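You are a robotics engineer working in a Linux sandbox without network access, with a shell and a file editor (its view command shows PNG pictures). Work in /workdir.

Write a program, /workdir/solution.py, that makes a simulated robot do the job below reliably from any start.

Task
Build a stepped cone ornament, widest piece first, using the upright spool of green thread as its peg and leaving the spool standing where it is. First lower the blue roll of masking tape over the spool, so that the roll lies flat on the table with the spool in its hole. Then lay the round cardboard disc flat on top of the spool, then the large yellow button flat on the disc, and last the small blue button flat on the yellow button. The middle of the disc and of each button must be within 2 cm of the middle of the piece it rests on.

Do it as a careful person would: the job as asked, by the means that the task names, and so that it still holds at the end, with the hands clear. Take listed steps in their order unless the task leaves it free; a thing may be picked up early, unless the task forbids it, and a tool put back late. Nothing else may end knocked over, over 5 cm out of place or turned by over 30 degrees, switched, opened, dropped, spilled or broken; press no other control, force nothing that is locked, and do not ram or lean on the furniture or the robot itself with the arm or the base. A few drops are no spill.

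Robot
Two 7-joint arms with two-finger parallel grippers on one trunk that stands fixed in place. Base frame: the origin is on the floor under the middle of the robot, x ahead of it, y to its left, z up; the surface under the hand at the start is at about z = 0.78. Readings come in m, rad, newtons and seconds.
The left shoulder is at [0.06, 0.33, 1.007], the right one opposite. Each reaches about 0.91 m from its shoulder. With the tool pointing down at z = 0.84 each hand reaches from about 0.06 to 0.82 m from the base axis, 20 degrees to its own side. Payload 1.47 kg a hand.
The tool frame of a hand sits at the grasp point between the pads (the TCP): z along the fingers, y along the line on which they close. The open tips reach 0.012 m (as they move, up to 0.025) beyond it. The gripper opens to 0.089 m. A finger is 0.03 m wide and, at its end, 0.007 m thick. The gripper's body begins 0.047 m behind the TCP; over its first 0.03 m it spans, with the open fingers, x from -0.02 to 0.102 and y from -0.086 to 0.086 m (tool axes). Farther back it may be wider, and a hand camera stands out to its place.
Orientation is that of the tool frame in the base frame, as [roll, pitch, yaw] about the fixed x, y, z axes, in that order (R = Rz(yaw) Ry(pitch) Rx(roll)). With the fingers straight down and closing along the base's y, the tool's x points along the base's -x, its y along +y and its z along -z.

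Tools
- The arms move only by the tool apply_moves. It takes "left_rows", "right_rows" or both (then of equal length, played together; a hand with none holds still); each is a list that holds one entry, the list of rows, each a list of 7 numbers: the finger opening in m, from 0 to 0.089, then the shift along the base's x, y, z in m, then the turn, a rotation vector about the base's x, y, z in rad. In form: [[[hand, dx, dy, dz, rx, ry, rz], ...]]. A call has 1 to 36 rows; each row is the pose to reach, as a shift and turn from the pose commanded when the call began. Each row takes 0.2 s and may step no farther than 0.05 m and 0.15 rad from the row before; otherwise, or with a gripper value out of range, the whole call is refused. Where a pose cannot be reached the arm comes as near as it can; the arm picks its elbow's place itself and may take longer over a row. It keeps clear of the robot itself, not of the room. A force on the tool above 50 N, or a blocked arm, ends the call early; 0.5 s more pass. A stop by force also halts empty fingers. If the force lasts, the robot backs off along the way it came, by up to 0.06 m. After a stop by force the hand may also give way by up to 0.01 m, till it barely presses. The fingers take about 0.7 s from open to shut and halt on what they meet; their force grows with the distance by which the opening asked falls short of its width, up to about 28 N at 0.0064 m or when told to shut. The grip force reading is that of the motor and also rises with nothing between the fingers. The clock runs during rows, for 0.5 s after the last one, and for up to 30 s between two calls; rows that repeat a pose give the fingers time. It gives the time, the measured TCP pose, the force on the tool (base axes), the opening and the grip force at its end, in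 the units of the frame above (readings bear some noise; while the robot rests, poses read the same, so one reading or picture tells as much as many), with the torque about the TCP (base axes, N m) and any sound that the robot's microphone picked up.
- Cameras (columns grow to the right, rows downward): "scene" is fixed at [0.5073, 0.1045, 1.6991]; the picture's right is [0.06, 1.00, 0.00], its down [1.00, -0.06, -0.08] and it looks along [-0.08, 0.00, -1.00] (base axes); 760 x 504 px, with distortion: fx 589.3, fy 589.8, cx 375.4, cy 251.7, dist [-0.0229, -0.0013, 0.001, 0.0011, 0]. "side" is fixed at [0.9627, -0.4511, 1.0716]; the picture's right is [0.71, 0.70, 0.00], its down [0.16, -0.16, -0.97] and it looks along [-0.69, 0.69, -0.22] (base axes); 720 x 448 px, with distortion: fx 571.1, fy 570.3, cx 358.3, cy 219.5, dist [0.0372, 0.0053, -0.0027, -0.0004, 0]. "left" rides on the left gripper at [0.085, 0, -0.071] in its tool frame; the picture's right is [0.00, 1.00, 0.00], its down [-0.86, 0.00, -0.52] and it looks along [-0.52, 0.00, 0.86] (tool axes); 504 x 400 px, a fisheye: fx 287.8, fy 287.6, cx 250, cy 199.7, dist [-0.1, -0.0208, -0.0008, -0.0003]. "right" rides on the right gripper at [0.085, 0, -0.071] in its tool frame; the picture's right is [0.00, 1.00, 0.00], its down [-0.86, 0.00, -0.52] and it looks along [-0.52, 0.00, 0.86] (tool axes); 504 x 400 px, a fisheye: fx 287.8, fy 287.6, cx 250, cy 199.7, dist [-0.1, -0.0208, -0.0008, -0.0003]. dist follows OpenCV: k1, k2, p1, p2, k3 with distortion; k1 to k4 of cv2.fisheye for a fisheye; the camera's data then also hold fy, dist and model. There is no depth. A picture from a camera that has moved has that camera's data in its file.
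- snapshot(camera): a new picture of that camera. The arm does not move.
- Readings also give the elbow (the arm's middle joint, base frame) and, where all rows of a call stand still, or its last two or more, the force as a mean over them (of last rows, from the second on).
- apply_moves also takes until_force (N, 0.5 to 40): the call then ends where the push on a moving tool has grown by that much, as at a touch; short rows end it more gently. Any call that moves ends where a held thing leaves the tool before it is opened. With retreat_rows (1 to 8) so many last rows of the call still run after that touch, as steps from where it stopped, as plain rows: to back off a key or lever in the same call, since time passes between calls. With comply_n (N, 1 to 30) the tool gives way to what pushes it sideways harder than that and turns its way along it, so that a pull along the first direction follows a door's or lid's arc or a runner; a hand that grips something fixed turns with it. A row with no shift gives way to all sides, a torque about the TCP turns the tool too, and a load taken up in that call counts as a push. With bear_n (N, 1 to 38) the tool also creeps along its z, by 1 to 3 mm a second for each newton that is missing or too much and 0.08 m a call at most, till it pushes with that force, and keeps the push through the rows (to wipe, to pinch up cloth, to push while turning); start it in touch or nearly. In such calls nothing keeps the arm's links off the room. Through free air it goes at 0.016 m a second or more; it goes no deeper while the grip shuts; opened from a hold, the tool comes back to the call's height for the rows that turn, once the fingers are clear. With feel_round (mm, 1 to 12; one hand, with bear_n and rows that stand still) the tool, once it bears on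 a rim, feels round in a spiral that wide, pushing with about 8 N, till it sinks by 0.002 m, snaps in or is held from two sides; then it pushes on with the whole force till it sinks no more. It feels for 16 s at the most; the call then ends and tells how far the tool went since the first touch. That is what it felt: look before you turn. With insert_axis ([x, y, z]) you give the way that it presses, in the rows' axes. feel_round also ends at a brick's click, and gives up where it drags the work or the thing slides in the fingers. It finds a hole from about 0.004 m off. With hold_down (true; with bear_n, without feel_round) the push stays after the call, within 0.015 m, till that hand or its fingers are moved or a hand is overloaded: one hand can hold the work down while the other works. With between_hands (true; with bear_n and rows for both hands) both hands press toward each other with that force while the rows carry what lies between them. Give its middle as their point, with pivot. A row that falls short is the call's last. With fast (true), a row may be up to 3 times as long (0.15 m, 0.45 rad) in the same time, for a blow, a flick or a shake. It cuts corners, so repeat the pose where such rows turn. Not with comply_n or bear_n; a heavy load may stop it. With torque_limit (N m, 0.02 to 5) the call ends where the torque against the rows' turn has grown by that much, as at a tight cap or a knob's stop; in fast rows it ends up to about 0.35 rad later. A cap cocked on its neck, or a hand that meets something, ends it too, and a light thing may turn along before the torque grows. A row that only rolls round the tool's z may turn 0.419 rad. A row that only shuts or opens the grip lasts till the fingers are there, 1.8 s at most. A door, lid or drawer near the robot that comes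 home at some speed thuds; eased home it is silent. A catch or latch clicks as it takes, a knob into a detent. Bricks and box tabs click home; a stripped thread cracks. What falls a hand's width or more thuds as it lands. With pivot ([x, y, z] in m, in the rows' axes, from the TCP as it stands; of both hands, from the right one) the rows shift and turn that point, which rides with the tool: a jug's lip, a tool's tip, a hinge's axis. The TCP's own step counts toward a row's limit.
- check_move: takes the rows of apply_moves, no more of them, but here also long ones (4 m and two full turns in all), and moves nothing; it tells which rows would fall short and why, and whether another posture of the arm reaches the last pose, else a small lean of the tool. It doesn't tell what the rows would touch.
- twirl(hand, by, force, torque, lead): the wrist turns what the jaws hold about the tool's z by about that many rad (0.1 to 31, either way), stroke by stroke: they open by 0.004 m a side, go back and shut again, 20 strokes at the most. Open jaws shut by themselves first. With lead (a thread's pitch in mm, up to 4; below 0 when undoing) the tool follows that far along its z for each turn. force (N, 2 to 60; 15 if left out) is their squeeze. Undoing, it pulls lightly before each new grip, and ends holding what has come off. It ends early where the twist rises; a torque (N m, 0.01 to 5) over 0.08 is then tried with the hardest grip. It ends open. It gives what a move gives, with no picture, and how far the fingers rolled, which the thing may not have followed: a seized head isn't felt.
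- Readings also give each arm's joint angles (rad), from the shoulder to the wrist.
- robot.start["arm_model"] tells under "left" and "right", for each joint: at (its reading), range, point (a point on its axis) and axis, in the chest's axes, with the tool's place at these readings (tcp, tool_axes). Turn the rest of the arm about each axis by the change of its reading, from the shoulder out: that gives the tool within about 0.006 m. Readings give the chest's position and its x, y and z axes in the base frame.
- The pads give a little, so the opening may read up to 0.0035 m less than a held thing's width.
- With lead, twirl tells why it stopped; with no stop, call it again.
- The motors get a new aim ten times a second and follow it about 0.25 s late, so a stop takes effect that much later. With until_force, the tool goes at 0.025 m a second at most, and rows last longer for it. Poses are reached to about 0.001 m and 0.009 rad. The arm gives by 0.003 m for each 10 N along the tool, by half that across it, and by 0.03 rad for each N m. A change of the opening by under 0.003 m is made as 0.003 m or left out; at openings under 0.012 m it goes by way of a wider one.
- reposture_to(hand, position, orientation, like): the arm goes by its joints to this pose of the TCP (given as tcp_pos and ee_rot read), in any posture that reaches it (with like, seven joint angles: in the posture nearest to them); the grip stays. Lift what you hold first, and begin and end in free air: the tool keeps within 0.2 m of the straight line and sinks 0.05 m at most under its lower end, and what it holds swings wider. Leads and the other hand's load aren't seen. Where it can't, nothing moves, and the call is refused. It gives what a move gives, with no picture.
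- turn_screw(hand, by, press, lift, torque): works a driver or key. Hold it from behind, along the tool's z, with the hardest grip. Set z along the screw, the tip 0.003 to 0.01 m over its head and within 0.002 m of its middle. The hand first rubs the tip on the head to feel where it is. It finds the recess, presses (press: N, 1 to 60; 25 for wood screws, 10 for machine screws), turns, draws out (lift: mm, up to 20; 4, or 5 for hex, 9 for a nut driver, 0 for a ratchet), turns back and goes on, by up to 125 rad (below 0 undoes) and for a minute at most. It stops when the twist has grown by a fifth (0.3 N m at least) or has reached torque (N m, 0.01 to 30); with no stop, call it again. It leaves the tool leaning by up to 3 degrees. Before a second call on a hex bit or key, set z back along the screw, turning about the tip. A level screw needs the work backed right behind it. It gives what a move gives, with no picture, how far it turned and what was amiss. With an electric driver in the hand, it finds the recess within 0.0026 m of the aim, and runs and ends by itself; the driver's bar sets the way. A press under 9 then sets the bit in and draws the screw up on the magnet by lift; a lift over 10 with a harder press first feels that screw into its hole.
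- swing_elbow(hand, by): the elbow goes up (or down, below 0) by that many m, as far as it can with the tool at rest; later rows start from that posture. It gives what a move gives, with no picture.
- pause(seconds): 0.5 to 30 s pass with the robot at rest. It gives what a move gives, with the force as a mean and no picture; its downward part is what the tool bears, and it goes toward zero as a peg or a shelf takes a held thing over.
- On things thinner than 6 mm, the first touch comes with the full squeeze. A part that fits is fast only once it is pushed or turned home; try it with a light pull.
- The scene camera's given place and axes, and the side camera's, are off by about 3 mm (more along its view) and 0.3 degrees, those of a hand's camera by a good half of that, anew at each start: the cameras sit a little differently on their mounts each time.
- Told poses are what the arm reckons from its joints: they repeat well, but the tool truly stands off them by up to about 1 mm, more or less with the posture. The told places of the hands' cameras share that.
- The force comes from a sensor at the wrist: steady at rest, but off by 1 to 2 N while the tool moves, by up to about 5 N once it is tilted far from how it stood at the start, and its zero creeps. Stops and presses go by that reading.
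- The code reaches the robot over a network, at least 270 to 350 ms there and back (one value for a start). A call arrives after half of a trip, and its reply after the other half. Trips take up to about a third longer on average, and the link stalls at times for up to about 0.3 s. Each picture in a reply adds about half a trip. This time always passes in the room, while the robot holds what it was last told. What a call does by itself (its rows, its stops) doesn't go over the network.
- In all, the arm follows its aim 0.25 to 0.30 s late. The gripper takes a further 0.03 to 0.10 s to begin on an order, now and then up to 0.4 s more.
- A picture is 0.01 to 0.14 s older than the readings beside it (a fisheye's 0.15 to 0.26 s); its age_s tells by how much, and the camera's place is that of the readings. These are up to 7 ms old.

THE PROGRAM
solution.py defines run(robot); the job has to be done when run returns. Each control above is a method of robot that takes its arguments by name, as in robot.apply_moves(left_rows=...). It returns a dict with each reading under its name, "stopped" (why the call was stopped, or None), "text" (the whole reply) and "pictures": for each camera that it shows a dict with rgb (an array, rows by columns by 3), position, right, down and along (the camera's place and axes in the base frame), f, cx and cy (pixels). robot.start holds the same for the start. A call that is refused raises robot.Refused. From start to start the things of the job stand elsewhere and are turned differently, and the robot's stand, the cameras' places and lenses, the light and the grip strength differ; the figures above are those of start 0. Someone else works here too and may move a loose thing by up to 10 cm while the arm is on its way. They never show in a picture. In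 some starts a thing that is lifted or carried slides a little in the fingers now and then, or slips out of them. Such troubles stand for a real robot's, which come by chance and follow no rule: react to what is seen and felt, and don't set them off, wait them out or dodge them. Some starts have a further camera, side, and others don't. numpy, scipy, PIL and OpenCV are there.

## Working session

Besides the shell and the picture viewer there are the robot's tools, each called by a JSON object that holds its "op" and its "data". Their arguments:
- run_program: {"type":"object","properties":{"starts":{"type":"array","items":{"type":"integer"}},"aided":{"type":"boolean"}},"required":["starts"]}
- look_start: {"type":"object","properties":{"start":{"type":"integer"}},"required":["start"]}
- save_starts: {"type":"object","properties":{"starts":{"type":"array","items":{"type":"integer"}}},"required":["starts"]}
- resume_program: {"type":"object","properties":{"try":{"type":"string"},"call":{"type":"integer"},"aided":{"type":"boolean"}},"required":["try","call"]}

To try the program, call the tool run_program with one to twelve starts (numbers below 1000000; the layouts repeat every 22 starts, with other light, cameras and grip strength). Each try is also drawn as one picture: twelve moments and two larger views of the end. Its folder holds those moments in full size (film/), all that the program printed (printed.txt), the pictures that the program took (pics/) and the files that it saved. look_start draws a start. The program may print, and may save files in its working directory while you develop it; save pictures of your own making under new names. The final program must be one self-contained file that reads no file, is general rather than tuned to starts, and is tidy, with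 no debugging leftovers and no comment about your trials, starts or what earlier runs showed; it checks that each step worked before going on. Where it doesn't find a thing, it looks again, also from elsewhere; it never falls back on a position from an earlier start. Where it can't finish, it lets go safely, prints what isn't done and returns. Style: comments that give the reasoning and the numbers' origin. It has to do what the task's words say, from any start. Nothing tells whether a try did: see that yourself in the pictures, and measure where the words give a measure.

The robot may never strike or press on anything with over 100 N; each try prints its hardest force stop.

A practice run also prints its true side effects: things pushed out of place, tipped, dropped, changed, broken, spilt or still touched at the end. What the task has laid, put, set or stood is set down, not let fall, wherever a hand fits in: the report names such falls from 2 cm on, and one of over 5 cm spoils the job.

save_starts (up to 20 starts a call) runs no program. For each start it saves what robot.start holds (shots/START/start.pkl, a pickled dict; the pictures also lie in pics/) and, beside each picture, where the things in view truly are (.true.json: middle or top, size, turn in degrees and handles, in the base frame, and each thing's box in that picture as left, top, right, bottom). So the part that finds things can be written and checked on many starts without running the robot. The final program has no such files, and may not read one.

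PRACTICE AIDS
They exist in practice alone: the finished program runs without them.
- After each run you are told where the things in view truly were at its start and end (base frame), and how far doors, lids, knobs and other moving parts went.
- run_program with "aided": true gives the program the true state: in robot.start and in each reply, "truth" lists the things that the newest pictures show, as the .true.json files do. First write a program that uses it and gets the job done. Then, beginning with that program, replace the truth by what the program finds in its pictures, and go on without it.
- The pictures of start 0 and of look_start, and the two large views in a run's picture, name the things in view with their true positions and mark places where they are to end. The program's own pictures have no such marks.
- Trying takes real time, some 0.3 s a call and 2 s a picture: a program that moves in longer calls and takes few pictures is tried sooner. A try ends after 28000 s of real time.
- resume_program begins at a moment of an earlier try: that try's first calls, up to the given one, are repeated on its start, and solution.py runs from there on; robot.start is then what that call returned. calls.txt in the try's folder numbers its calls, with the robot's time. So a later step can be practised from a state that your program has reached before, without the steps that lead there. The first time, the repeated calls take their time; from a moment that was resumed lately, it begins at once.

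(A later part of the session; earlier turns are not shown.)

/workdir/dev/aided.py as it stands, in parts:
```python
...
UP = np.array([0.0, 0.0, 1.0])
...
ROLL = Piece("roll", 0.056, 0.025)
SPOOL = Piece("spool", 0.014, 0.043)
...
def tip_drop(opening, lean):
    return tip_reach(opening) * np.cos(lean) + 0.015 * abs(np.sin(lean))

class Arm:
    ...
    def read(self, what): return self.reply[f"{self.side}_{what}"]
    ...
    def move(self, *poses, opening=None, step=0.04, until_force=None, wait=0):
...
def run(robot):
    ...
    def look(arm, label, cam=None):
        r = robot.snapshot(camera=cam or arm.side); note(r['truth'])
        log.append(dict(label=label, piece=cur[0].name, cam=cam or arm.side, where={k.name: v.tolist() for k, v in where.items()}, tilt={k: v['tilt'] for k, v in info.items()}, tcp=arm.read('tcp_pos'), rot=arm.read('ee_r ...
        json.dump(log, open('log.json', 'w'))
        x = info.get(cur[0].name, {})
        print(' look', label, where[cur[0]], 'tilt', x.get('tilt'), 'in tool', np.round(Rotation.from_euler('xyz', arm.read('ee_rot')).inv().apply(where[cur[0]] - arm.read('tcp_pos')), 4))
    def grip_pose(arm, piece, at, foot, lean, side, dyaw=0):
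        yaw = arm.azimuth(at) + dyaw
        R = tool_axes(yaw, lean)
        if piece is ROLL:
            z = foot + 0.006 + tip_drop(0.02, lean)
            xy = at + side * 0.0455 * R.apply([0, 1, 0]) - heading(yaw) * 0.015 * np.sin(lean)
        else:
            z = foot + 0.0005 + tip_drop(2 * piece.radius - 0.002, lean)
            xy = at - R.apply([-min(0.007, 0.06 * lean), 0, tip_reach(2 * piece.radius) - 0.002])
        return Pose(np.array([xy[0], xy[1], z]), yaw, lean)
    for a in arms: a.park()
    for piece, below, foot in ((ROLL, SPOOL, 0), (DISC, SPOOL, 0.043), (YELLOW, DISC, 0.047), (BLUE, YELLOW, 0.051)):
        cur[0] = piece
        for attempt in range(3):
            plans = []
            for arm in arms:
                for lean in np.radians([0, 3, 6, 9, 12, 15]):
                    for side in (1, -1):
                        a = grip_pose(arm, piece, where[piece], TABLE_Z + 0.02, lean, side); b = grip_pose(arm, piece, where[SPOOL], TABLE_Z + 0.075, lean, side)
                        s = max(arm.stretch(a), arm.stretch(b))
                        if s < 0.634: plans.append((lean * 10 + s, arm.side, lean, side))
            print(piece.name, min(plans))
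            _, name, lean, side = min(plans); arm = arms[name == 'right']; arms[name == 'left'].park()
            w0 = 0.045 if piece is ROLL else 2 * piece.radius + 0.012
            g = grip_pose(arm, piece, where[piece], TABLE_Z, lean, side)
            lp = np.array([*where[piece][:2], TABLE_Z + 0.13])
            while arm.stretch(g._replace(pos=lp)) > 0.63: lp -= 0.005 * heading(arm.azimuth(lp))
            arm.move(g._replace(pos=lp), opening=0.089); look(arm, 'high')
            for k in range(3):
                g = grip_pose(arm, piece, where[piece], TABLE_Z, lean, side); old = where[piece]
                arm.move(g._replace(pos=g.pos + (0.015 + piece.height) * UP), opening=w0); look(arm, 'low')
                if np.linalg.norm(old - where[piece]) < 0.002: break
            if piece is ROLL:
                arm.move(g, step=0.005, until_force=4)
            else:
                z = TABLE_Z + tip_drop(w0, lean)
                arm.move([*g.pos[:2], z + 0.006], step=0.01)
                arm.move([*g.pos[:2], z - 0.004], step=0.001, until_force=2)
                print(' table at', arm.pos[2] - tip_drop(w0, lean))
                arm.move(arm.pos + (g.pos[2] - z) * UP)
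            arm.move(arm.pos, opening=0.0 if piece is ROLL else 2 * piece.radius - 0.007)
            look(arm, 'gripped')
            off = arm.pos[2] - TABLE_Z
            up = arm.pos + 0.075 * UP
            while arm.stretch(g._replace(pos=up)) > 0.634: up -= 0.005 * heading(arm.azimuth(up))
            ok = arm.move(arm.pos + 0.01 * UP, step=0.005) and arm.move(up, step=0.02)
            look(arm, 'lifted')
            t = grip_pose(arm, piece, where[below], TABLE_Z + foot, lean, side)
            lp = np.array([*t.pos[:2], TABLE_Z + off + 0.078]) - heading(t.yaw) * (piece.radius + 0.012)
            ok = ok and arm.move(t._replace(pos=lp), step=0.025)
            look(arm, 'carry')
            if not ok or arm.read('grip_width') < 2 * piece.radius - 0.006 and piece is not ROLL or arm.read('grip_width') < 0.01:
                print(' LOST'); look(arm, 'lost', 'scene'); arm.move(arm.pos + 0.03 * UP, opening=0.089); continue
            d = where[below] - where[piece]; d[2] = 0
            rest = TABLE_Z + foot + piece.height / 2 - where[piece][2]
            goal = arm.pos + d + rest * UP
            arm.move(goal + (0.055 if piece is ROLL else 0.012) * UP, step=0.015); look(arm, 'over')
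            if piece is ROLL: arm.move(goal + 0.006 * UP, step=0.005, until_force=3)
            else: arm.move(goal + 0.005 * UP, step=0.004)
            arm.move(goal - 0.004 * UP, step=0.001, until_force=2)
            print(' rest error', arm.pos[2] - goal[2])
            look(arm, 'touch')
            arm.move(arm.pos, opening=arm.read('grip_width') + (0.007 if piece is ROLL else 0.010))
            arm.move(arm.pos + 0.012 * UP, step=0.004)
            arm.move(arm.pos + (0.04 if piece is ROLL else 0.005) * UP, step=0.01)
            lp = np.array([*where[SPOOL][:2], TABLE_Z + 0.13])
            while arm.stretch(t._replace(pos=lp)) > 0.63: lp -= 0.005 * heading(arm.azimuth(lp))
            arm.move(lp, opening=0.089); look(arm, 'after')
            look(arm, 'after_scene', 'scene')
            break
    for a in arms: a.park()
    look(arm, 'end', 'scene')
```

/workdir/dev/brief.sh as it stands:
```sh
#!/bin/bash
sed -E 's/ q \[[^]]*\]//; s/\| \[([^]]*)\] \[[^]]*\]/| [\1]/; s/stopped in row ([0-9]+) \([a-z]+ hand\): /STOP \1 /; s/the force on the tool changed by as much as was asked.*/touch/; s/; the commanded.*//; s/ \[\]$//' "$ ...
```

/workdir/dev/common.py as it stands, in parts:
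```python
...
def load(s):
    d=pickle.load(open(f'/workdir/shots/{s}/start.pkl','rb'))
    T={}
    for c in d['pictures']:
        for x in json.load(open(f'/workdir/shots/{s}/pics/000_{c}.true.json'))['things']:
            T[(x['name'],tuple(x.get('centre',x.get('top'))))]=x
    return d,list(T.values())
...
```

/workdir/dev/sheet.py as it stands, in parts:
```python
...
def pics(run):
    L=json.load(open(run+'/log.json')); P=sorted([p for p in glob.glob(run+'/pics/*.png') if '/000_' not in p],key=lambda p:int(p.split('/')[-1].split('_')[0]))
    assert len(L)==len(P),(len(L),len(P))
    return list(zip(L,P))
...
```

```bash
cd /workdir; python3 - <<'E'
s=open('dev/aided.py').read()
s=s.replace("z = foot + 0.0005 + tip_drop(2 * piece.radius - 0.002, lean)","z = foot - 0.0002 + tip_drop(2 * piece.radius, lean)")
s=s.replace("-min(0.007, 0.06 * lean)","-min(0.011, 0.06 * lean)")
s=s.replace("2 * piece.radius + 0.012","2 * piece.radius + 0.010")
s=s.replace("opening=0.0 if piece is ROLL else 2 * piece.radius - 0.007","opening=0.0 if piece is ROLL else 2 * piece.radius - 0.008")
s=s.replace("for attempt in range(3):","for attempt in range(4):")
s=s.replace("""            look(arm, 'touch')
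""","""            look(arm, 'touch')
            if arm.read('grasp_force') < 5:
                print(' LOST'); look(arm, 'lost', 'scene'); arm.move(arm.pos + 0.06 * UP); continue
""")
s=s.replace("step=0.015); look(arm, 'over')\n","""step=0.015); look(arm, 'over')
            if arm.read('grasp_force') < 5:
                print(' LOST'); look(arm, 'lost', 'scene'); arm.move(arm.pos + 0.06 * UP); continue
""")
s=s.replace("            plans = []\n","            plans = []\n            if where[piece][2] > 0.795 or np.linalg.norm(where[piece][:2] - where[SPOOL][:2]) < 0.075: print('GIVE UP', where); return\n")
open('dev/aided.py','w').write(s); open('solution.py','w').write(s)
E
```

```text
(no output)
```

{"op": "run_program", "data": {"starts": [1,2,3,5,6,8], "aided": true}}

```text
start 1: the program ran to its end; ended at 150 s after 104 calls; force stops 0; side effects: none; picture: runs/006_start1/film.png
truly, at the start (base frame, m): masking tape middle [0.433, 0.328, 0.792], turned -83.0 degrees; marble table top [0.785, 0.0, 0.78], turned -90.0 degrees; cardboard disc middle [0.451, -0.145, 0.782], turned -17.0 degrees; thread spool middle [0.76, 0.175, 0.801], turned -90.0 degrees; button middle [0.592, -0.172, 0.782], turned 23.0 degrees; button middle [0.47, 0.012, 0.782], turned 109.0 degrees; button middle [0.695, -0.262, 0.782], turned -90.0 degrees; button middle [0.678, -0.335, 0.782], turned 51.0 degrees; wide blue brush middle [0.665, 0.37, 0.786], turned -88.0 degrees; button middle [0.669, -0.372, 0.782], turned 98.0 degrees; thin red brush middle [0.7, 0.36, 0.783], turned -82.0 degrees; crayon middle [0.665, -0.47, 0.784], turned -90.0 degrees; red paint pot middle [0.78, 0.27, 0.802], turned -90.0 degrees; drip tile middle [0.77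, -0.345, 0.783], turned -82.0 degrees
truly, at the end (base frame, m): masking tape middle [0.76, 0.175, 0.792], turned -97.0 degrees; marble table top [0.785, 0.0, 0.78], turned -90.0 degrees; cardboard disc middle [0.76, 0.174, 0.825], turned 21.0 degrees; thread spool middle [0.76, 0.175, 0.801], turned -90.0 degrees; button middle [0.76, 0.173, 0.829], turned 53.0 degrees; button middle [0.761, 0.172, 0.832], turned 134.0 degrees
truly, parts that move: loaded hot glue stick slides from 0 (shut) to 46 (open) mm: 0 at the start, 0 to 0 on the way, 0 at the end
, -0.105, -0.66] w 0.022 21.6 F [0.0, 0.1, -0.2] q [0.499, 0.208, 0.166, 2.077, -0.049, 0.757, 0.035]  []
 look lifted [0.47  0.012 0.857] tilt 0 in tool [-0.0064 -0.0001  0.0238]
  131.8 left -> [0.7413 0.1772 0.8846] -0.22 0.1 0.014 | [0.741, 0.178, 0.8839] [-3.14, -0.103, -0.22] w 0.022 21.9 F [0.0, 0.2, -0.2] q [0.229, 0.813, -0.014, 1.121, 0.01, 1.105, -0.003]  []
 look carry [0.737 0.179 0.859] tilt 0 in tool [-0.0067 -0.0001  0.0243]
  133.5 left -> [0.7643 0.1712 0.8706] -0.22 0.1 0.014 | [0.7642, 0.1714, 0.8709] [-3.14, -0.104, -0.22] w 0.022 21.5 F [0.2, -0.2, -0.4] q [0.229, 0.962, -0.012, 0.897, 0.01, 1.178, -0.002]  []
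 look over [0.761 0.173 0.846] tilt 0 in tool [-0.006  -0.0008  0.0244]
  135.1 left -> [0.7643 0.1712 0.8636] -0.22 0.1 0.014 | [0.7643, 0.1714, 0.8636] [-3.14, -0.103, -0.22] w 0.022 21.6 F [0.0, 0.1, 0.2] q [0.229, 0.965, -0.012, 0.913, 0.01, 1.161, -0.002]  []
  138.2 left -> [0.7643 0.1712 0.8546] -0.22 0.1 0.014 | [0.7641, 0.1715, 0.8569] [-3.14, -0.103, -0.22] w 0.022 21.5 F [0.1, 0.4, 0.6] q [0.229, 0.969, -0.012, 0.923, 0.009, 1.145, -0.002] stopped in row 10 (left hand): the force on the tool changed by as much as was asked; the commanded pose now l []
 rest error -0.0016544126136184278
 look touch [0.761 0.172 0.832] tilt 0 in tool [-0.0057  0.0002  0.0244]
  139.9 left -> [0.7643 0.1712 0.8569] -0.22 0.1 0.032 | [0.7642, 0.1715, 0.8568] [-3.14, -0.103, -0.22] w 0.0315 0.1 F [0.2, 0.0, 0.2] q [0.229, 0.97, -0.012, 0.923, 0.009, 1.145, -0.002]  []
  141.5 left -> [0.7643 0.1712 0.8689] -0.22 0.1 0.032 | [0.7642, 0.1713, 0.8689] [-3.14, -0.103, -0.22] w 0.0315 0.1 F [-0.2, 0.1, -0.1] q [0.229, 0.962, -0.012, 0.902, 0.009, 1.175, -0.002]  []
  142.7 left -> [0.7643 0.1712 0.8739] -0.22 0.1 0.032 | [0.7644, 0.1712, 0.8739] [-3.14, -0.104, -0.22] w 0.0315 0.2 F [0.4, 0.1, 0.0] q [0.229, 0.962, -0.012, 0.888, 0.009, 1.187, -0.002]  []
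  144.2 left -> [0.7551 0.1761 0.91  ] -0.22 0.1 0.089 | [0.7549, 0.1761, 0.91] [-3.14, -0.106, -0.22] w 0.0883 0.0 F [0.0, 0.4, 0.1] q [0.225, 0.878, -0.012, 0.935, 0.009, 1.223, -0.005]  []
 look after [0.761 0.172 0.832] tilt 0 in tool [-0.0014  0.0028  0.0783]
 look after_scene [0.761 0.172 0.832] tilt 0 in tool [-0.0014  0.0028  0.0783]
  149.2 left -> [0.3  0.48 1.05] 0.0 0.0 0.089 | [0.2989, 0.4801, 1.0496] [-3.14, -0.007, -0.002] w 0.0883 0.1 F [0.1, -0.2, 0.1] q [-0.14, -0.73, -0.295, 2.393, -0.195, 1.45, -0.344]  []
 look end [0.761 0.172 0.832] tilt 0 in tool [0.4612 0.3075 0.2203]

start 2: the program ran to its end; ended at 178 s after 124 calls; force stops 0; side effects: none; picture: runs/006_start2/film.png
truly, at the start (base frame, m): masking tape middle [0.535, 0.201, 0.792], turned -71.0 degrees; marble table top [0.785, -0.05, 0.78], turned -90.0 degrees; cardboard disc middle [0.568, -0.156, 0.782], turned 69.0 degrees; thread spool middle [0.675, 0.065, 0.801], turned -90.0 degrees; button middle [0.652, -0.151, 0.782], turned -82.0 degrees; button middle [0.462, -0.064, 0.782], turned -140.0 degrees; button middle [0.695, -0.312, 0.782], turned -90.0 degrees; button middle [0.678, -0.385, 0.782], turned 51.0 degrees; button middle [0.669, -0.422, 0.782], turned 98.0 degrees
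truly, at the end (base frame, m): masking tape middle [0.676, 0.065, 0.792], turned -80.0 degrees; marble table top [0.785, -0.05, 0.78], turned -90.0 degrees; cardboard disc middle [0.675, 0.065, 0.825], turned 95.0 degrees; thread spool middle [0.675, 0.065, 0.801], turned -90.0 degrees; button middle [0.676, 0.065, 0.829], turned -95.0 degrees; button middle [0.677, 0.064, 0.832], turned -119.0 degrees
truly, parts that move: loaded hot glue stick slides from 0 (shut) to 46 (open) mm: 0 at the start, 0 to 0 on the way, 0 at the end
 0.0221 5.9 F [-0.4, -1.1, -0.5] q [0.527, 0.407, 0.286, 1.778, -0.14, 0.976, 0.091]  []
 look lifted [ 0.462 -0.064  0.857] tilt 0 in tool [0.0002 0.0003 0.0239]
  160.0 left -> [0.6549 0.0741 0.8835] -0.41 0.0 0.014 | [0.6548, 0.0745, 0.8836] [-3.138, -0.003, -0.403] w 0.0221 17.0 F [0.0, -0.7, -0.6] q [0.319, 0.689, 0.127, 1.307, -0.093, 1.145, 0.052]  []
 look carry [0.654 0.075 0.86 ] tilt 0 in tool [-0.001  -0.0001  0.0236]
  161.7 left -> [0.6769 0.0641 0.8685] -0.41 0.0 0.014 | [0.6768, 0.0637, 0.8689] [-3.136, -0.005, -0.405] w 0.0221 16.7 F [0.0, -1.1, -0.6] q [0.335, 0.812, 0.12, 1.145, -0.099, 1.185, 0.052]  []
 look over [0.677 0.064 0.844] tilt 0 in tool [-0.0001 -0.0002  0.0249]
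  163.5 left -> [0.6769 0.0641 0.8615] -0.41 0.0 0.014 | [0.6764, 0.0639, 0.8616] [-3.136, -0.005, -0.405] w 0.0221 17.0 F [-0.1, -0.6, -0.5] q [0.335, 0.815, 0.12, 1.159, -0.099, 1.168, 0.052]  []
  166.0 left -> [0.6769 0.0641 0.8525] -0.41 0.0 0.014 | [0.6767, 0.0638, 0.856] [-3.138, -0.005, -0.405] w 0.0221 17.1 F [0.2, -0.8, 0.0] q [0.335, 0.822, 0.12, 1.164, -0.101, 1.157, 0.052] stopped in row 8 (left hand): the force on the tool changed by as much as was asked; the commanded pose now li []
 rest error -0.0004569156453314571
 look touch [0.677 0.064 0.832] tilt 0 in tool [ 0.0001 -0.0002  0.024 ]
  167.7 left -> [0.6769 0.0641 0.856 ] -0.41 0.0 0.0321 | [0.6767, 0.0638, 0.856] [-3.138, -0.003, -0.405] w 0.0317 0.1 F [0.1, -0.8, -0.3] q [0.335, 0.822, 0.12, 1.164, -0.101, 1.157, 0.052]  []
  169.4 left -> [0.6769 0.0641 0.868 ] -0.41 0.0 0.0321 | [0.6772, 0.0634, 0.8685] [-3.138, -0.005, -0.405] w 0.0317 0.1 F [0.0, -0.9, -0.8] q [0.337, 0.813, 0.12, 1.143, -0.099, 1.187, 0.052]  []
  170.4 left -> [0.6769 0.0641 0.873 ] -0.41 0.0 0.0321 | [0.6773, 0.0638, 0.8731] [-3.138, -0.005, -0.405] w 0.0317 0.1 F [0.0, -0.6, -0.7] q [0.337, 0.81, 0.12, 1.136, -0.098, 1.197, 0.051]  []
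  171.8 left -> [0.675 0.065 0.91 ] -0.41 0.0 0.089 | [0.6752, 0.0651, 0.9106] [-3.136, -0.002, -0.403] w 0.0888 0.1 F [0.0, -0.5, -1.4] q [0.337, 0.78, 0.122, 1.079, -0.094, 1.286, 0.047]  []
 look after [0.677 0.064 0.832] tilt 0 in tool [0.0019 0.0007 0.0786]
 look after_scene [0.677 0.064 0.832] tilt 0 in tool [0.0019 0.0007 0.0786]
  177.7 left -> [0.3  0.48 1.05] 0.0 0.0 0.089 | [0.3005, 0.4792, 1.0507] [-3.136, 0.0, -0.005] w 0.0888 0.1 F [-0.1, -0.7, -0.5] q [-0.15, -0.716, -0.281, 2.384, -0.188, 1.454, -0.347]  []
 look end [0.677 0.064 0.832] tilt 0 in tool [0.3786 0.4145 0.2164]

start 3: the program ran to its end; ended at 146 s after 104 calls; force stops 0; side effects: none; picture: runs/006_start3/film.png
truly, at the start (base frame, m): masking tape middle [0.391, 0.291, 0.792], turned 112.0 degrees; marble table top [0.735, 0.0, 0.78], turned -90.0 degrees; cardboard disc middle [0.375, -0.078, 0.782], turned 124.0 degrees; thread spool middle [0.608, 0.075, 0.801], turned -90.0 degrees; button middle [0.446, 0.041, 0.782], turned -175.0 degrees; button middle [0.479, 0.072, 0.782], turned -133.0 degrees; button middle [0.645, -0.262, 0.782], turned -90.0 degrees; wide blue brush middle [0.615, 0.37, 0.786], turned -88.0 degrees; button middle [0.628, -0.335, 0.782], turned 51.0 degrees; thin red brush middle [0.65, 0.36, 0.783], turned -82.0 degrees; button middle [0.619, -0.372, 0.782], turned 98.0 degrees; red paint pot middle [0.73, 0.27, 0.802], turned -90.0 degrees; drip tile middle [0.72, -0.345, 0.783], turned -82.0 degrees
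truly, at the end (base frame, m): masking tape middle [0.609, 0.075, 0.792], turned 94.0 degrees; marble table top [0.735, 0.0, 0.78], turned -90.0 degrees; cardboard disc middle [0.608, 0.075, 0.825], turned 152.0 degrees; thread spool middle [0.608, 0.075, 0.801], turned -90.0 degrees; button middle [0.608, 0.075, 0.829], turned -163.0 degrees; button middle [0.609, 0.075, 0.832], turned -127.0 degrees; crayon middle [0.615, -0.47, 0.784], turned -90.0 degrees; eraser middle [0.62, -0.57, 0.786], turned -90.0 degrees; wide blue brush middle [0.615, 0.37, 0.786], turned -88.0 degrees; button middle [0.619, -0.372, 0.782], turned 98.0 degrees; button middle [0.628, -0.335, 0.782], turned 51.0 degrees; sponge middle [0.66, 0.57, 0.796]
truly, parts that move: loaded hot glue stick slides from 0 (shut) to 46 (open) mm: 0 at the start, 0 to 0 on the way, 0 at the end
4, 0.0, -0.553] w 0.0215 16.5 F [0.3, 0.3, -0.1] q [0.883, 0.187, -0.346, 2.087, 0.084, 0.88, -0.065]  []
 look lifted [0.479 0.073 0.857] tilt 0 in tool [-0.0002 -0.0003  0.0231]
  127.2 left -> [0.5871 0.0847 0.8831] -0.44 0.0 0.014 | [0.5866, 0.0846, 0.8828] [3.136, -0.002, -0.436] w 0.0215 16.4 F [-0.2, 0.0, -0.3] q [0.728, 0.471, -0.349, 1.688, 0.19, 1.014, -0.122]  []
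 look carry [0.586 0.085 0.86 ] tilt 0 in tool [-0.0008 -0.0002  0.0228]
  129.0 left -> [0.6091 0.0747 0.8681] -0.44 0.0 0.014 | [0.6091, 0.0749, 0.8682] [3.136, -0.002, -0.435] w 0.0215 16.3 F [0.2, 0.4, -0.1] q [0.696, 0.571, -0.332, 1.576, 0.213, 1.026, -0.131]  []
 look over [0.609 0.075 0.845] tilt 0 in tool [-0.0002 -0.0002  0.0232]
  130.8 left -> [0.6091 0.0747 0.8611] -0.44 0.0 0.014 | [0.6093, 0.0748, 0.8612] [3.136, -0.002, -0.435] w 0.0215 17.1 F [0.2, 0.1, -0.1] q [0.695, 0.579, -0.328, 1.583, 0.216, 1.011, -0.133]  []
  133.3 left -> [0.6091 0.0747 0.8521] -0.44 0.0 0.014 | [0.6095, 0.0748, 0.8554] [3.138, -0.002, -0.435] w 0.0215 16.5 F [0.0, 0.1, 0.5] q [0.693, 0.588, -0.326, 1.587, 0.218, 1.0, -0.134] stopped in row 8 (left hand): the force on the tool changed by as much as was asked; the commanded pose now li []
 rest error -0.0006569156453313241
 look touch [0.609 0.075 0.832] tilt 0 in tool [-0.0006 -0.0001  0.0234]
  135.1 left -> [0.6091 0.0747 0.8554] -0.44 0.0 0.0315 | [0.6094, 0.0748, 0.8554] [3.136, -0.002, -0.435] w 0.0314 0.2 F [0.0, 0.0, 0.1] q [0.693, 0.588, -0.325, 1.588, 0.218, 1.0, -0.134]  []
  136.8 left -> [0.6091 0.0747 0.8674] -0.44 0.0 0.0315 | [0.6092, 0.0748, 0.8674] [3.136, -0.003, -0.435] w 0.0314 0.2 F [-0.1, 0.0, 0.0] q [0.695, 0.572, -0.328, 1.576, 0.211, 1.025, -0.129]  []
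  137.9 left -> [0.6091 0.0747 0.8724] -0.44 0.0 0.0315 | [0.6093, 0.0748, 0.8726] [3.136, -0.003, -0.435] w 0.0314 0.0 F [0.0, 0.4, -0.1] q [0.695, 0.565, -0.328, 1.571, 0.208, 1.037, -0.127]  []
  139.6 left -> [0.608 0.075 0.91 ] -0.44 0.0 0.089 | [0.608, 0.0755, 0.91] [-3.142, -0.002, -0.435] w 0.0888 0.1 F [0.1, 0.4, 0.0] q [0.696, 0.522, -0.335, 1.529, 0.182, 1.121, -0.112]  []
 look after [0.609 0.075 0.832] tilt 0 in tool [0.001 0.    0.078]
 look after_scene [0.609 0.075 0.832] tilt 0 in tool [0.001 0.    0.078]
  145.3 left -> [0.3  0.48 1.05] 0.0 0.0 0.089 | [0.3007, 0.4796, 1.0498] [3.138, -0.002, 0.0] w 0.0888 0.0 F [0.1, 0.3, 0.1] q [0.297, -0.855, -0.562, 2.365, -0.412, 1.548, -0.086]  []
 look end [0.609 0.075 0.832] tilt 0 in tool [0.3079 0.4038 0.2199]

start 5: the program ran to its end; ended at 151 s after 104 calls; force stops 0; side effects: none; picture: runs/006_start5/film.png
truly, at the start (base frame, m): masking tape middle [0.297, 0.158, 0.792], turned 78.0 degrees; marble table top [0.635, -0.15, 0.78], turned -90.0 degrees; cardboard disc middle [0.273, -0.165, 0.782], turned -49.0 degrees; thread spool middle [0.588, -0.129, 0.801], turned -90.0 degrees; button middle [0.383, -0.145, 0.782], turned 167.0 degrees; button middle [0.404, -0.066, 0.782], turned -23.0 degrees; button middle [0.545, -0.412, 0.782], turned -90.0 degrees; button middle [0.528, -0.485, 0.782], turned 51.0 degrees; button middle [0.519, -0.522, 0.782], turned 98.0 degrees; wide blue brush middle [0.515, 0.22, 0.786], turned -88.0 degrees; drip tile middle [0.62, -0.495, 0.783], turned -82.0 degrees; thin red brush middle [0.55, 0.21, 0.783], turned -82.0 degrees; red paint pot middle [0.63, 0.12, 0.802], turned -90.0 degrees; crayon middle [0.515, -0.62,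 0.784], turned -90.0 degrees; hot glue gun middle [0.62, -0.62, 0.832], turned 90.0 degrees; glue gun trigger middle [0.62, -0.614, 0.815], turned to -0.0 degrees (shut 0.0, open 24.0)
truly, at the end (base frame, m): masking tape middle [0.588, -0.128, 0.792], turned 34.0 degrees; marble table top [0.635, -0.15, 0.78], turned -90.0 degrees; cardboard disc middle [0.588, -0.129, 0.825], turned -66.0 degrees; thread spool middle [0.588, -0.129, 0.801], turned -90.0 degrees; button middle [0.588, -0.129, 0.829], turned 158.0 degrees; button middle [0.588, -0.128, 0.832], turned -40.0 degrees; button middle [0.519, -0.522, 0.782], turned 98.0 degrees; button middle [0.528, -0.485, 0.782], turned 51.0 degrees; crayon middle [0.515, -0.62, 0.784], turned -90.0 degrees; sponge middle [0.56, 0.42, 0.796]; button middle [0.545, -0.412, 0.782], turned -90.0 degrees; sanding block middle [0.56, 0.56, 0.795], turned -90.0 degrees; loaded hot glue stick middle [0.62, -0.667, 0.884], slid to 0.0 (shut 0.0, open 0.046); hot glue gun middle [0.62, -0.62, 0.832], turned 90.0 degrees; drip tile middle [0.62, -0.495, 0.783], turned -82.0 degrees; glue gun trigger middle [0.62, -0.614, 0.815], turned to -0.0 degrees (shut 0.0, open 24.0)
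truly, parts that move: glue gun trigger turns from 0 (shut) to 24 (open) degrees: -0 at the start, -0 to -0 on the way, -0 at the end; loaded hot glue stick slides from 0 (shut) to 46 (open) mm: 0 at the start, 0 to 0 on the way, 0 at the end
.607, -0.002, 1.262, 2.307, 0.002, 0.838, 0.0]  []
 look lifted [ 0.404 -0.066  0.857] tilt 0 in tool [0.0001 0.0002 0.0237]
  132.0 right -> [ 0.5665 -0.1372  0.884 ] 0.36 0.0 0.014 | [0.567, -0.1373, 0.8839] [3.142, -0.002, 0.361] w 0.0218 24.9 F [-0.4, 0.6, 0.6] q [-0.422, 0.483, 0.901, 1.855, -0.443, 1.014, 0.302]  []
 look carry [ 0.566 -0.138  0.859] tilt 0 in tool [-0.0012  0.0003  0.0249]
  133.9 right -> [ 0.5885 -0.1282  0.87  ] 0.36 0.0 0.014 | [0.5889, -0.128, 0.8695] [-3.14, -0.002, 0.361] w 0.0218 24.2 F [0.0, 0.1, 0.2] q [-0.34, 0.578, 0.845, 1.759, -0.496, 1.03, 0.325]  []
 look over [ 0.588 -0.128  0.845] tilt 0 in tool [-0.0009 -0.0003  0.0245]
  135.7 right -> [ 0.5885 -0.1282  0.863 ] 0.36 0.0 0.014 | [0.5887, -0.1284, 0.8628] [-3.14, 0.0, 0.361] w 0.0218 24.2 F [0.1, 0.1, 0.1] q [-0.337, 0.586, 0.836, 1.765, -0.503, 1.018, 0.328]  []
  138.8 right -> [ 0.5885 -0.1282  0.854 ] 0.36 0.0 0.014 | [0.5887, -0.1283, 0.8561] [-3.14, -0.002, 0.361] w 0.0218 25.0 F [-0.1, 0.1, 0.1] q [-0.33, 0.595, 0.827, 1.772, -0.51, 1.002, 0.333] stopped in row 10 (right hand): the force on the tool changed by as much as was asked; the commanded pose now  []
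 rest error -0.001856915645331414
 look touch [ 0.588 -0.128  0.832] tilt 0 in tool [-0.0006 -0.0005  0.0241]
  140.7 right -> [ 0.5885 -0.1282  0.8561] 0.36 0.0 0.0318 | [0.5888, -0.1284, 0.8561] [-3.14, -0.002, 0.361] w 0.0314 0.1 F [-0.1, 0.0, -0.3] q [-0.33, 0.595, 0.827, 1.772, -0.51, 1.002, 0.333]  []
  142.4 right -> [ 0.5885 -0.1282  0.8681] 0.36 0.0 0.0318 | [0.5889, -0.128, 0.8687] [-3.14, -0.002, 0.36] w 0.0314 0.1 F [-0.4, -0.3, 0.1] q [-0.335, 0.578, 0.838, 1.759, -0.492, 1.026, 0.323]  []
  143.6 right -> [ 0.5885 -0.1282  0.8731] 0.36 0.0 0.0318 | [0.5887, -0.128, 0.8728] [-3.14, -0.002, 0.36] w 0.0314 0.0 F [-0.5, 0.0, 0.0] q [-0.339, 0.571, 0.841, 1.756, -0.485, 1.035, 0.319]  []
  145.2 right -> [ 0.588 -0.129  0.91 ] 0.36 0.0 0.089 | [0.588, -0.1288, 0.9098] [-3.142, 0.0, 0.363] w 0.0888 0.0 F [-0.5, 0.3, 0.1] q [-0.351, 0.518, 0.866, 1.714, -0.435, 1.114, 0.284]  []
 look after [ 0.588 -0.128  0.832] tilt 0 in tool [ 0.0003 -0.0008  0.0778]
 look after_scene [ 0.588 -0.128  0.832] tilt 0 in tool [ 0.0003 -0.0008  0.0778]
  149.7 right -> [ 0.3  -0.48  1.05] 0.0 0.0 0.089 | [0.2987, -0.4804, 1.0498] [-3.14, -0.005, 0.002] w 0.0888 0.0 F [-1.0, 0.3, -0.1] q [-0.888, -0.707, 0.229, 2.391, 0.154, 1.445, -0.735]  []
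 look end [ 0.588 -0.128  0.832] tilt 0 in tool [ 0.2889 -0.3515  0.2198]

start 6: the program ran to its end; ended at 147 s after 104 calls; force stops 0; side effects: none; picture: runs/006_start6/film.png
truly, at the start (base frame, m): masking tape middle [0.543, 0.223, 0.792], turned -25.0 degrees; marble table top [0.785, -0.1, 0.78], turned -90.0 degrees; cardboard disc middle [0.459, -0.231, 0.782], turned 0.0 degrees; thread spool middle [0.672, -0.141, 0.801], turned -90.0 degrees; button middle [0.613, -0.248, 0.782], turned 1.0 degrees; button middle [0.527, -0.041, 0.782], turned 132.0 degrees; wide blue brush middle [0.665, 0.27, 0.786], turned -88.0 degrees; thin red brush middle [0.7, 0.26, 0.783], turned -82.0 degrees; red paint pot middle [0.78, 0.17, 0.802], turned -90.0 degrees; button middle [0.695, -0.362, 0.782], turned -90.0 degrees; button middle [0.678, -0.435, 0.782], turned 51.0 degrees; red paint cap middle [0.815, 0.225, 0.785], turned -90.0 degrees; button middle [0.669, -0.472, 0.782], turned 98.0 degrees
truly, at the end (base frame, m): masking tape middle [0.673, -0.139, 0.792], turned -56.0 degrees; marble table top [0.785, -0.1, 0.78], turned -90.0 degrees; cardboard disc middle [0.672, -0.141, 0.825], turned 8.0 degrees; thread spool middle [0.672, -0.141, 0.801], turned -90.0 degrees; button middle [0.673, -0.141, 0.829], turned 10.0 degrees; button middle [0.673, -0.141, 0.832], turned 118.0 degrees
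truly, parts that move: glue gun trigger turns from 0 (shut) to 24 (open) degrees: -0 at the start, -0 to -0 on the way, -0 at the end; loaded hot glue stick slides from 0 (shut) to 46 (open) mm: 0 at the start, 0 to 0 on the way, 0 at the end
 [0.449, 0.356, 0.119, 1.841, -0.056, 0.951, 0.04]  []
 look lifted [ 0.527 -0.042  0.857] tilt 0 in tool [-0.0004  0.0008  0.0229]
  129.5 right -> [ 0.651  -0.1478  0.8828] 0.3 0.0 0.014 | [0.6513, -0.1468, 0.8828] [-3.141, -0.002, 0.304] w 0.0218 20.4 F [-0.4, -0.2, 0.5] q [0.288, 0.579, 0.017, 1.485, -0.01, 1.077, 0.003]  []
 look carry [ 0.651 -0.148  0.86 ] tilt 1 in tool [-0.0007  0.0011  0.0228]
  131.4 right -> [ 0.673  -0.1408  0.8678] 0.3 0.0 0.014 | [0.6739, -0.1405, 0.8675] [-3.14, -0.002, 0.302] w 0.0218 21.1 F [-0.1, -0.5, 0.3] q [0.286, 0.682, 0.017, 1.361, -0.01, 1.094, 0.003]  []
 look over [ 0.673 -0.141  0.844] tilt 1 in tool [-0.0011  0.0002  0.0235]
  133.2 right -> [ 0.673  -0.1408  0.8608] 0.3 0.0 0.014 | [0.6733, -0.1405, 0.8599] [-3.14, -0.002, 0.302] w 0.0218 20.5 F [-0.4, -0.3, 0.3] q [0.286, 0.689, 0.017, 1.372, -0.01, 1.079, 0.003]  []
  135.7 right -> [ 0.673  -0.1408  0.8518] 0.3 0.0 0.014 | [0.6735, -0.1404, 0.8549] [-3.14, -0.002, 0.302] w 0.0218 20.1 F [-0.4, -0.7, 0.8] q [0.286, 0.696, 0.017, 1.377, -0.01, 1.066, 0.003] stopped in row 8 (right hand): the force on the tool changed by as much as was asked; the commanded pose now l []
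 rest error -0.0008569156453314131
 look touch [ 0.673 -0.141  0.832] tilt 0 in tool [-0.0007  0.0005  0.0229]
  137.4 right -> [ 0.673  -0.1408  0.8549] 0.3 0.0 0.0318 | [0.6735, -0.1404, 0.8549] [-3.14, -0.002, 0.302] w 0.0316 0.0 F [-0.3, -0.6, 0.2] q [0.286, 0.696, 0.017, 1.377, -0.01, 1.066, 0.003]  []
  139.1 right -> [ 0.673  -0.1408  0.8669] 0.3 0.0 0.0318 | [0.6736, -0.1405, 0.8675] [-3.14, -0.003, 0.302] w 0.0316 0.1 F [0.0, -0.3, 0.3] q [0.286, 0.681, 0.017, 1.365, -0.01, 1.093, 0.003]  []
  140.2 right -> [ 0.673  -0.1408  0.8719] 0.3 0.0 0.0318 | [0.6733, -0.1406, 0.8726] [-3.14, -0.002, 0.302] w 0.0316 0.0 F [0.0, -0.6, 0.1] q [0.286, 0.675, 0.019, 1.358, -0.01, 1.105, 0.003]  []
  141.8 right -> [ 0.672 -0.141  0.91 ] 0.3 0.0 0.089 | [0.6725, -0.1409, 0.9101] [-3.14, -0.002, 0.302] w 0.0887 0.0 F [-0.1, -0.5, 0.4] q [0.284, 0.642, 0.019, 1.302, -0.01, 1.196, 0.003]  []
 look after [ 0.673 -0.141  0.832] tilt 0 in tool [0.0003 0.0004 0.0781]
 look after_scene [ 0.673 -0.141  0.832] tilt 0 in tool [0.0003 0.0004 0.0781]
  146.6 right -> [ 0.3  -0.48  1.05] 0.0 0.0 0.089 | [0.2994, -0.4803, 1.0499] [3.136, 0.0, 0.002] w 0.0887 0.0 F [0.0, -0.6, 0.2] q [-0.11, -0.726, -0.312, 2.386, -0.211, 1.457, -0.326]  []
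 look end [ 0.673 -0.141  0.832] tilt 0 in tool [ 0.3743 -0.3398  0.216 ]

start 8: the program ran to its end; ended at 74 s after 48 calls; force stops 0; side effects: none; picture: runs/006_start8/film.png
truly, at the start (base frame, m): masking tape middle [0.499, 0.19, 0.792], turned -87.0 degrees; marble table top [0.735, -0.05, 0.78], turned -90.0 degrees; cardboard disc middle [0.451, -0.162, 0.782], turned 78.0 degrees; thread spool middle [0.545, 0.034, 0.801], turned -90.0 degrees; button middle [0.501, -0.218, 0.782], turned -56.0 degrees; button middle [0.506, -0.05, 0.782], turned 157.0 degrees; wide blue brush middle [0.615, 0.32, 0.786], turned -88.0 degrees; thin red brush middle [0.65, 0.31, 0.783], turned -82.0 degrees; button middle [0.645, -0.312, 0.782], turned -90.0 degrees; red paint pot middle [0.73, 0.22, 0.802], turned -90.0 degrees; button middle [0.628, -0.385, 0.782], turned 51.0 degrees; button middle [0.619, -0.422, 0.782], turned 98.0 degrees; red paint cap middle [0.765, 0.275, 0.785], turned -90.0 degrees; drip tile middle [0.72, -0.395, 0.783], turned -82.0 degrees; brush water glass middle [0.75, 0.4, 0.826], turned -90.0 degrees
truly, at the end (base frame, m): masking tape middle [0.545, 0.034, 0.792], turned -94.0 degrees; marble table top [0.735, -0.05, 0.78], turned -90.0 degrees; cardboard disc middle [0.509, 0.003, 0.807], turned 112.0 degrees; thread spool middle [0.545, 0.034, 0.801], turned -90.0 degrees; button middle [0.501, -0.218, 0.782], turned -56.0 degrees; button middle [0.506, -0.05, 0.782], turned 157.0 degrees; red paint pot middle [0.73, 0.22, 0.802], turned -90.0 degrees; wide blue brush middle [0.615, 0.32, 0.786], turned -88.0 degrees; thin red brush middle [0.65, 0.31, 0.783], turned -82.0 degrees; button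 middle [0.645, -0.312, 0.782], turned -90.0 degrees; red paint cap middle [0.765, 0.275, 0.785], turned -90.0 degrees; button middle [0.628, -0.385, 0.782], turned 51.0 degrees; sponge middle [0.66, 0.52, 0.796]
truly, parts that move: loaded hot glue stick slides from 0 (shut) to 46 (open) mm: 0 at the start, 0 to 0 on the way, 0 at the end
 [-3.14, -0.002, 0.414] w 0.0701 0.9 F [-0.3, 0.4, 0.5] q [0.555, 0.154, -0.147, 2.407, 0.045, 0.583, -0.042] stopped in row 9 (right hand): the force on the tool changed by as much as was asked; the commanded pose now l []
 table at 0.7804050832555964
  62.6 right -> [ 0.451  -0.162   0.8011] 0.41 0.0 0.07 | [0.4512, -0.1619, 0.801] [-3.138, -0.002, 0.414] w 0.0701 0.1 F [-0.2, 0.3, 0.1] q [0.553, 0.147, -0.147, 2.407, 0.045, 0.588, -0.042]  []
  63.9 right -> [ 0.451  -0.162   0.8011] 0.41 0.0 0.052 | [0.4513, -0.1619, 0.8014] [-3.14, -0.002, 0.414] w 0.0601 19.7 F [-0.4, 0.2, 0.4] q [0.555, 0.147, -0.148, 2.405, 0.04, 0.59, -0.038]  []
 look gripped [ 0.451 -0.162  0.782] tilt 0 in tool [-0.0004  0.      0.0194]
  65.9 right -> [ 0.451  -0.162   0.8111] 0.41 0.0 0.052 | [0.4512, -0.162, 0.8117] [-3.14, -0.002, 0.414] w 0.0601 18.8 F [-0.1, 0.3, 0.2] q [0.555, 0.12, -0.148, 2.402, 0.033, 0.62, -0.033]  []
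  67.6 right -> [ 0.451  -0.162   0.8761] 0.41 0.0 0.052 | [0.4512, -0.1618, 0.8762] [-3.14, -0.002, 0.414] w 0.0592 18.6 F [0.1, 0.2, -0.1] q [0.552, -0.021, -0.145, 2.346, -0.002, 0.815, -0.007]  []
 look lifted [ 0.451 -0.162  0.856] tilt 0 in tool [-0.0003  0.0001  0.0202]
  70.6 right -> [0.5114 0.0088 0.8791] 0.64 0.0 0.052 | [0.5122, 0.0087, 0.8792] [3.138, 0.0, 0.646] w 0.0592 18.6 F [0.3, -0.2, 0.3] q [0.656, 0.401, -0.014, 1.772, 0.002, 0.969, -0.003]  []
 look carry [0.509 0.003 0.807] tilt 0 in tool [-0.006   0.0024  0.0722]
  72.0 right -> [0.5474 0.0398 0.9091] 0.64 0.0 0.052 | [0.5136, 0.0112, 0.8815] [3.14, 0.0, 0.646] w 0.0521 0.0 F [0.1, 0.0, 0.7] q [0.656, 0.407, -0.012, 1.756, 0.003, 0.977, -0.002] stopped in row 1 (right hand): the held thing left the tool; the commanded pose is now the measured one []
 look over [0.509 0.003 0.807] tilt 0 in tool [-0.0086  0.0037  0.0745]
 LOST
 look lost [0.509 0.003 0.807] tilt 0 in tool [-0.0086  0.0037  0.0745]
  74.2 right -> [0.5136 0.0112 0.9415] 0.65 0.0 0.052 | [0.5134, 0.0106, 0.9413] [3.14, 0.0, 0.646] w 0.0521 0.1 F [-0.3, 0.6, 0.2] q [0.651, 0.344, -0.007, 1.67, 0.0, 1.126, -0.002]  []
GIVE UP {Piece(name='roll', radius=0.056, height=0.025): array([0.545, 0.034, 0.792]), Piece(name='disc', radius=0.03, height=0.004): array([0.509, 0.003, 0.807]), Piece(name='spool', radius=0.014, height=0.043): array([0.545, 0.034, 0.801]), Piece(name='yellow', radius=0.011, height=0.004): array([ 0.501, -0.218,  0.782]), Piece(name='blue', radius=0.011, height=0.004): array([ 0.506, -0.05 ,  0.782])}
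```

```bash
cd /workdir; cat > dev/inhand.py <<'E'
import sys,json,numpy as np
from scipy.spatial.transform import Rotation as R
for run in sys.argv[1:]:
    L=json.load(open(run+'/log.json')); out=[]; base=None; prev=None
    for l in L:
        p=np.array(l['where'][l['piece']]); t=R.from_euler('xyz',l['rot']).inv().apply(p-l['tcp'])*1000
        if prev is not None and l['label'] in('high','low'):
            for k in l['where']:
                d=np.linalg.norm(np.array(l['where'][k])-prev[k])
                if d>0.008: out.append(f"[{k} MOVED {d*1000:.0f} at {l['piece']} {l['label']}]")
        prev=l['where']
        if l['label']=='gripped': base=t; out.append('|'+l['piece'])
        elif l['label'] in('lifted','carry','over','touch'):
            d=t-base
            if np.abs(d).max()>1.9 or l['tilt'].get(l['piece'],0)>1: out.append(f"{l['label']}:{d.round(0).astype(int).tolist()}t{l['tilt'].get(l['piece'])}")
    print(run.split('/')[-1],' '.join(out))
E
python3 dev/inhand.py runs/006_* runs/004_*; dev/brief.sh runs/006_start2/printed.txt | grep -B9 -A3 LOST | cut -c1-190; dev/brief.sh runs/006_start2/printed.txt | grep -A18 ^blue | cut -c1-170
```

```text
006_start1 |roll carry:[0, 0, 1]t2 over:[0, 0, 2]t2 |disc |yellow |blue
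006_start2 |roll [disc MOVED 66 at disc low] |disc |yellow carry:[-26, 35, 75]t0 |yellow |blue
006_start3 |roll |disc |yellow |blue
006_start5 |roll |disc |yellow |blue
006_start6 |roll lifted:[0, 0, 2]t4 carry:[0, 0, 2]t4 over:[0, -1, 2]t4 touch:[0, 0, 2]t4 |disc |yellow |blue
006_start8 [roll MOVED 53 at roll low] |roll |disc carry:[-6, 2, 53]t0 over:[-8, 4, 55]t0
004_start0 |roll |disc |yellow |blue
004_start16 |roll |disc lifted:[-12, 1, 74]t0 carry:[-140, 272, 56]t0 [disc MOVED 60 at disc low] |disc lifted:[-13, 1, 75]t0 carry:[-177, 227, 54]t0 |disc lifted:[-11, 1, 74]t0 carry:[-178, 224, 50]t0 |yellow |blue touch:[15, 41, 55]t0
 table at 0.7803724059354773
  93.9 right -> [ 0.6574 -0.1494  0.8075] 0.29 0.16 0.032 | [0.6572, -0.1495, 0.8072] w 0.0319 0.0 F [0.2, 0.1, 0.3] 
  95.2 right -> [ 0.6574 -0.1494  0.8075] 0.29 0.16 0.014 | [0.6573, -0.1495, 0.8076] w 0.0216 19.4 F [0.4, 0.3, 0.8] 
 look gripped [ 0.652 -0.151  0.782] tilt 0 in tool [-0.0094 -0.0001  0.0244]
  97.1 right -> [ 0.6574 -0.1494  0.8175] 0.29 0.16 0.014 | [0.6575, -0.1494, 0.8175] w 0.0216 18.6 F [0.3, 0.1, 0.2] 
  98.8 right -> [ 0.6574 -0.1494  0.8825] 0.29 0.16 0.014 | [0.6569, -0.1498, 0.8817] w 0.0216 19.3 F [0.3, 0.1, 0.1] 
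 look lifted [ 0.652 -0.152  0.856] tilt 0 in tool [-0.0092  0.0007  0.0246]
  101.5 right -> [0.6604 0.0556 0.8855] 0.57 0.16 0.014 | [0.659, 0.0172, 0.8855] w 0.0137 0.1 F [0.2, 0.1, -0.1] STOP 8 the held thing left the tool
 look carry [ 0.659 -0.023  0.782] tilt 0 in tool [-0.0359  0.0348  0.0991]
 LOST
 look lost [ 0.659 -0.023  0.782] tilt 0 in tool [-0.0359  0.0348  0.0991]
  104.1 right -> [0.659  0.0172 0.9155] 0.52 0.16 0.089 | [0.6587, 0.0168, 0.9157] w 0.0883 0.1 F [0.3, 0.3, 0.1] 
yellow (np.float64(0.6226833218785577), 'left', np.float64(0.0), -1)
blue (np.float64(0.6056793012994868), 'left', np.float64(0.0), -1)
  144.1 left -> [ 0.462 -0.064  0.91 ] -0.78 0.0 0.089 | [0.4615, -0.0642, 0.9102] w 0.0888 0.1 F [-0.6, -0.8, -0.5] 
 look high [ 0.462 -0.064  0.782] tilt 0 in tool [-0.      0.0002  0.1282]
  146.0 left -> [ 0.462 -0.064  0.824] -0.78 0.0 0.032 | [0.4622, -0.0644, 0.824] w 0.0319 0.1 F [-0.5, -0.9, -0.7] 
 look low [ 0.462 -0.064  0.782] tilt 0 in tool [-0.0004  0.0001  0.042 ]
  147.8 left -> [ 0.462  -0.064   0.8108] -0.78 0.0 0.032 | [0.4621, -0.0643, 0.8108] w 0.0319 0.1 F [-0.2, -0.5, -0.4] 
  150.2 left -> [ 0.462  -0.064   0.8008] -0.78 0.0 0.032 | [0.462, -0.0644, 0.8052] w 0.0319 0.2 F [0.1, -0.8, -0.3] STOP 8 touch
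 table at 0.7804137632057416
  151.2 left -> [ 0.462  -0.064   0.8055] -0.78 0.0 0.032 | [0.462, -0.0644, 0.8052] w 0.0319 0.2 F [0.2, -0.8, -0.4] 
  153.0 left -> [ 0.462  -0.064   0.8055] -0.78 0.0 0.014 | [0.4621, -0.0645, 0.8056] w 0.0221 16.9 F [-0.3, -0.5, -0.1] 
 look gripped [ 0.462 -0.064  0.782] tilt 0 in tool [-0.0004 -0.0002  0.0236]
  155.0 left -> [ 0.462  -0.064   0.8155] -0.78 0.0 0.014 | [0.4621, -0.064, 0.8155] w 0.0221 16.8 F [0.0, -1.0, -0.8] 
  156.6 left -> [ 0.462  -0.064   0.8805] -0.78 0.0 0.014 | [0.462, -0.0637, 0.8809] w 0.0221 5.9 F [-0.4, -1.1, -0.5] 
 look lifted [ 0.462 -0.064  0.857] tilt 0 in tool [0.0002 0.0003 0.0239]
  160.0 left -> [0.6549 0.0741 0.8835] -0.41 0.0 0.014 | [0.6548, 0.0745, 0.8836] w 0.0221 17.0 F [0.0, -0.7, -0.6] 
 look carry [0.654 0.075 0.86 ] tilt 0 in tool [-0.001  -0.0001  0.0236]
  161.7 left -> [0.6769 0.0641 0.8685] -0.41 0.0 0.014 | [0.6768, 0.0637, 0.8689] w 0.0221 16.7 F [0.0, -1.1, -0.6] 
 look over [0.677 0.064 0.844] tilt 0 in tool [-0.0001 -0.0002  0.0249]
  163.5 left -> [0.6769 0.0641 0.8615] -0.41 0.0 0.014 | [0.6764, 0.0639, 0.8616] w 0.0221 17.0 F [-0.1, -0.6, -0.5] 
```

```bash
cd /workdir; cat > dev/chroma.py <<'E'
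import sys; sys.path.insert(0,'/workdir/dev')
from common import *; from sheet import pics
rows=[]
for run,sel in (('runs/006_start2',('disc','carry')),('runs/006_start5',('disc','low')),('runs/006_start6',('blue','carry')),('runs/006_start3',('yellow','touch')),('runs/006_start1',('blue','touch'))):
    l,f=[(l,f) for l,f in pics(run) if (l['piece'],l['label'])==sel][0]
    im=cv2.imread(f); a=np.log(cv2.GaussianBlur(im[...,::-1].astype(np.float32),(0,0),0.8)+4)
    u,v=a[...,0]-a[...,1],a[...,2]-a[...,1]; m=a[...,1]>np.log(90); u0,v0=np.median(u[m]),np.median(v[m]); u=u-u0; v=v-v0
    g=lambda x,lo,hi: cv2.applyColorMap((np.clip((x-lo)/(hi-lo),0,1)*255).astype(np.uint8),cv2.COLORMAP_TURBO)
    br=(255*(im/255.)**0.6).astype(np.uint8)
    rows.append(np.hstack([x[20:340,90:420] for x in (br,g(u,-0.1,0.4),g(v,-1,0.7),g(u+0.25*v,-0.1,0.25))]))
    print(run,u0,v0)
cv2.imwrite('/tmp/a.png',np.vstack(rows))
E
python3 dev/chroma.py
```

```text
runs/006_start2 0.045265198 -0.11924362
runs/006_start5 0.09095621 -0.16096258
runs/006_start6 0.03974676 -0.059659958
runs/006_start3 0.032580614 -0.081455946
runs/006_start1 0.081046104 -0.1483264
```

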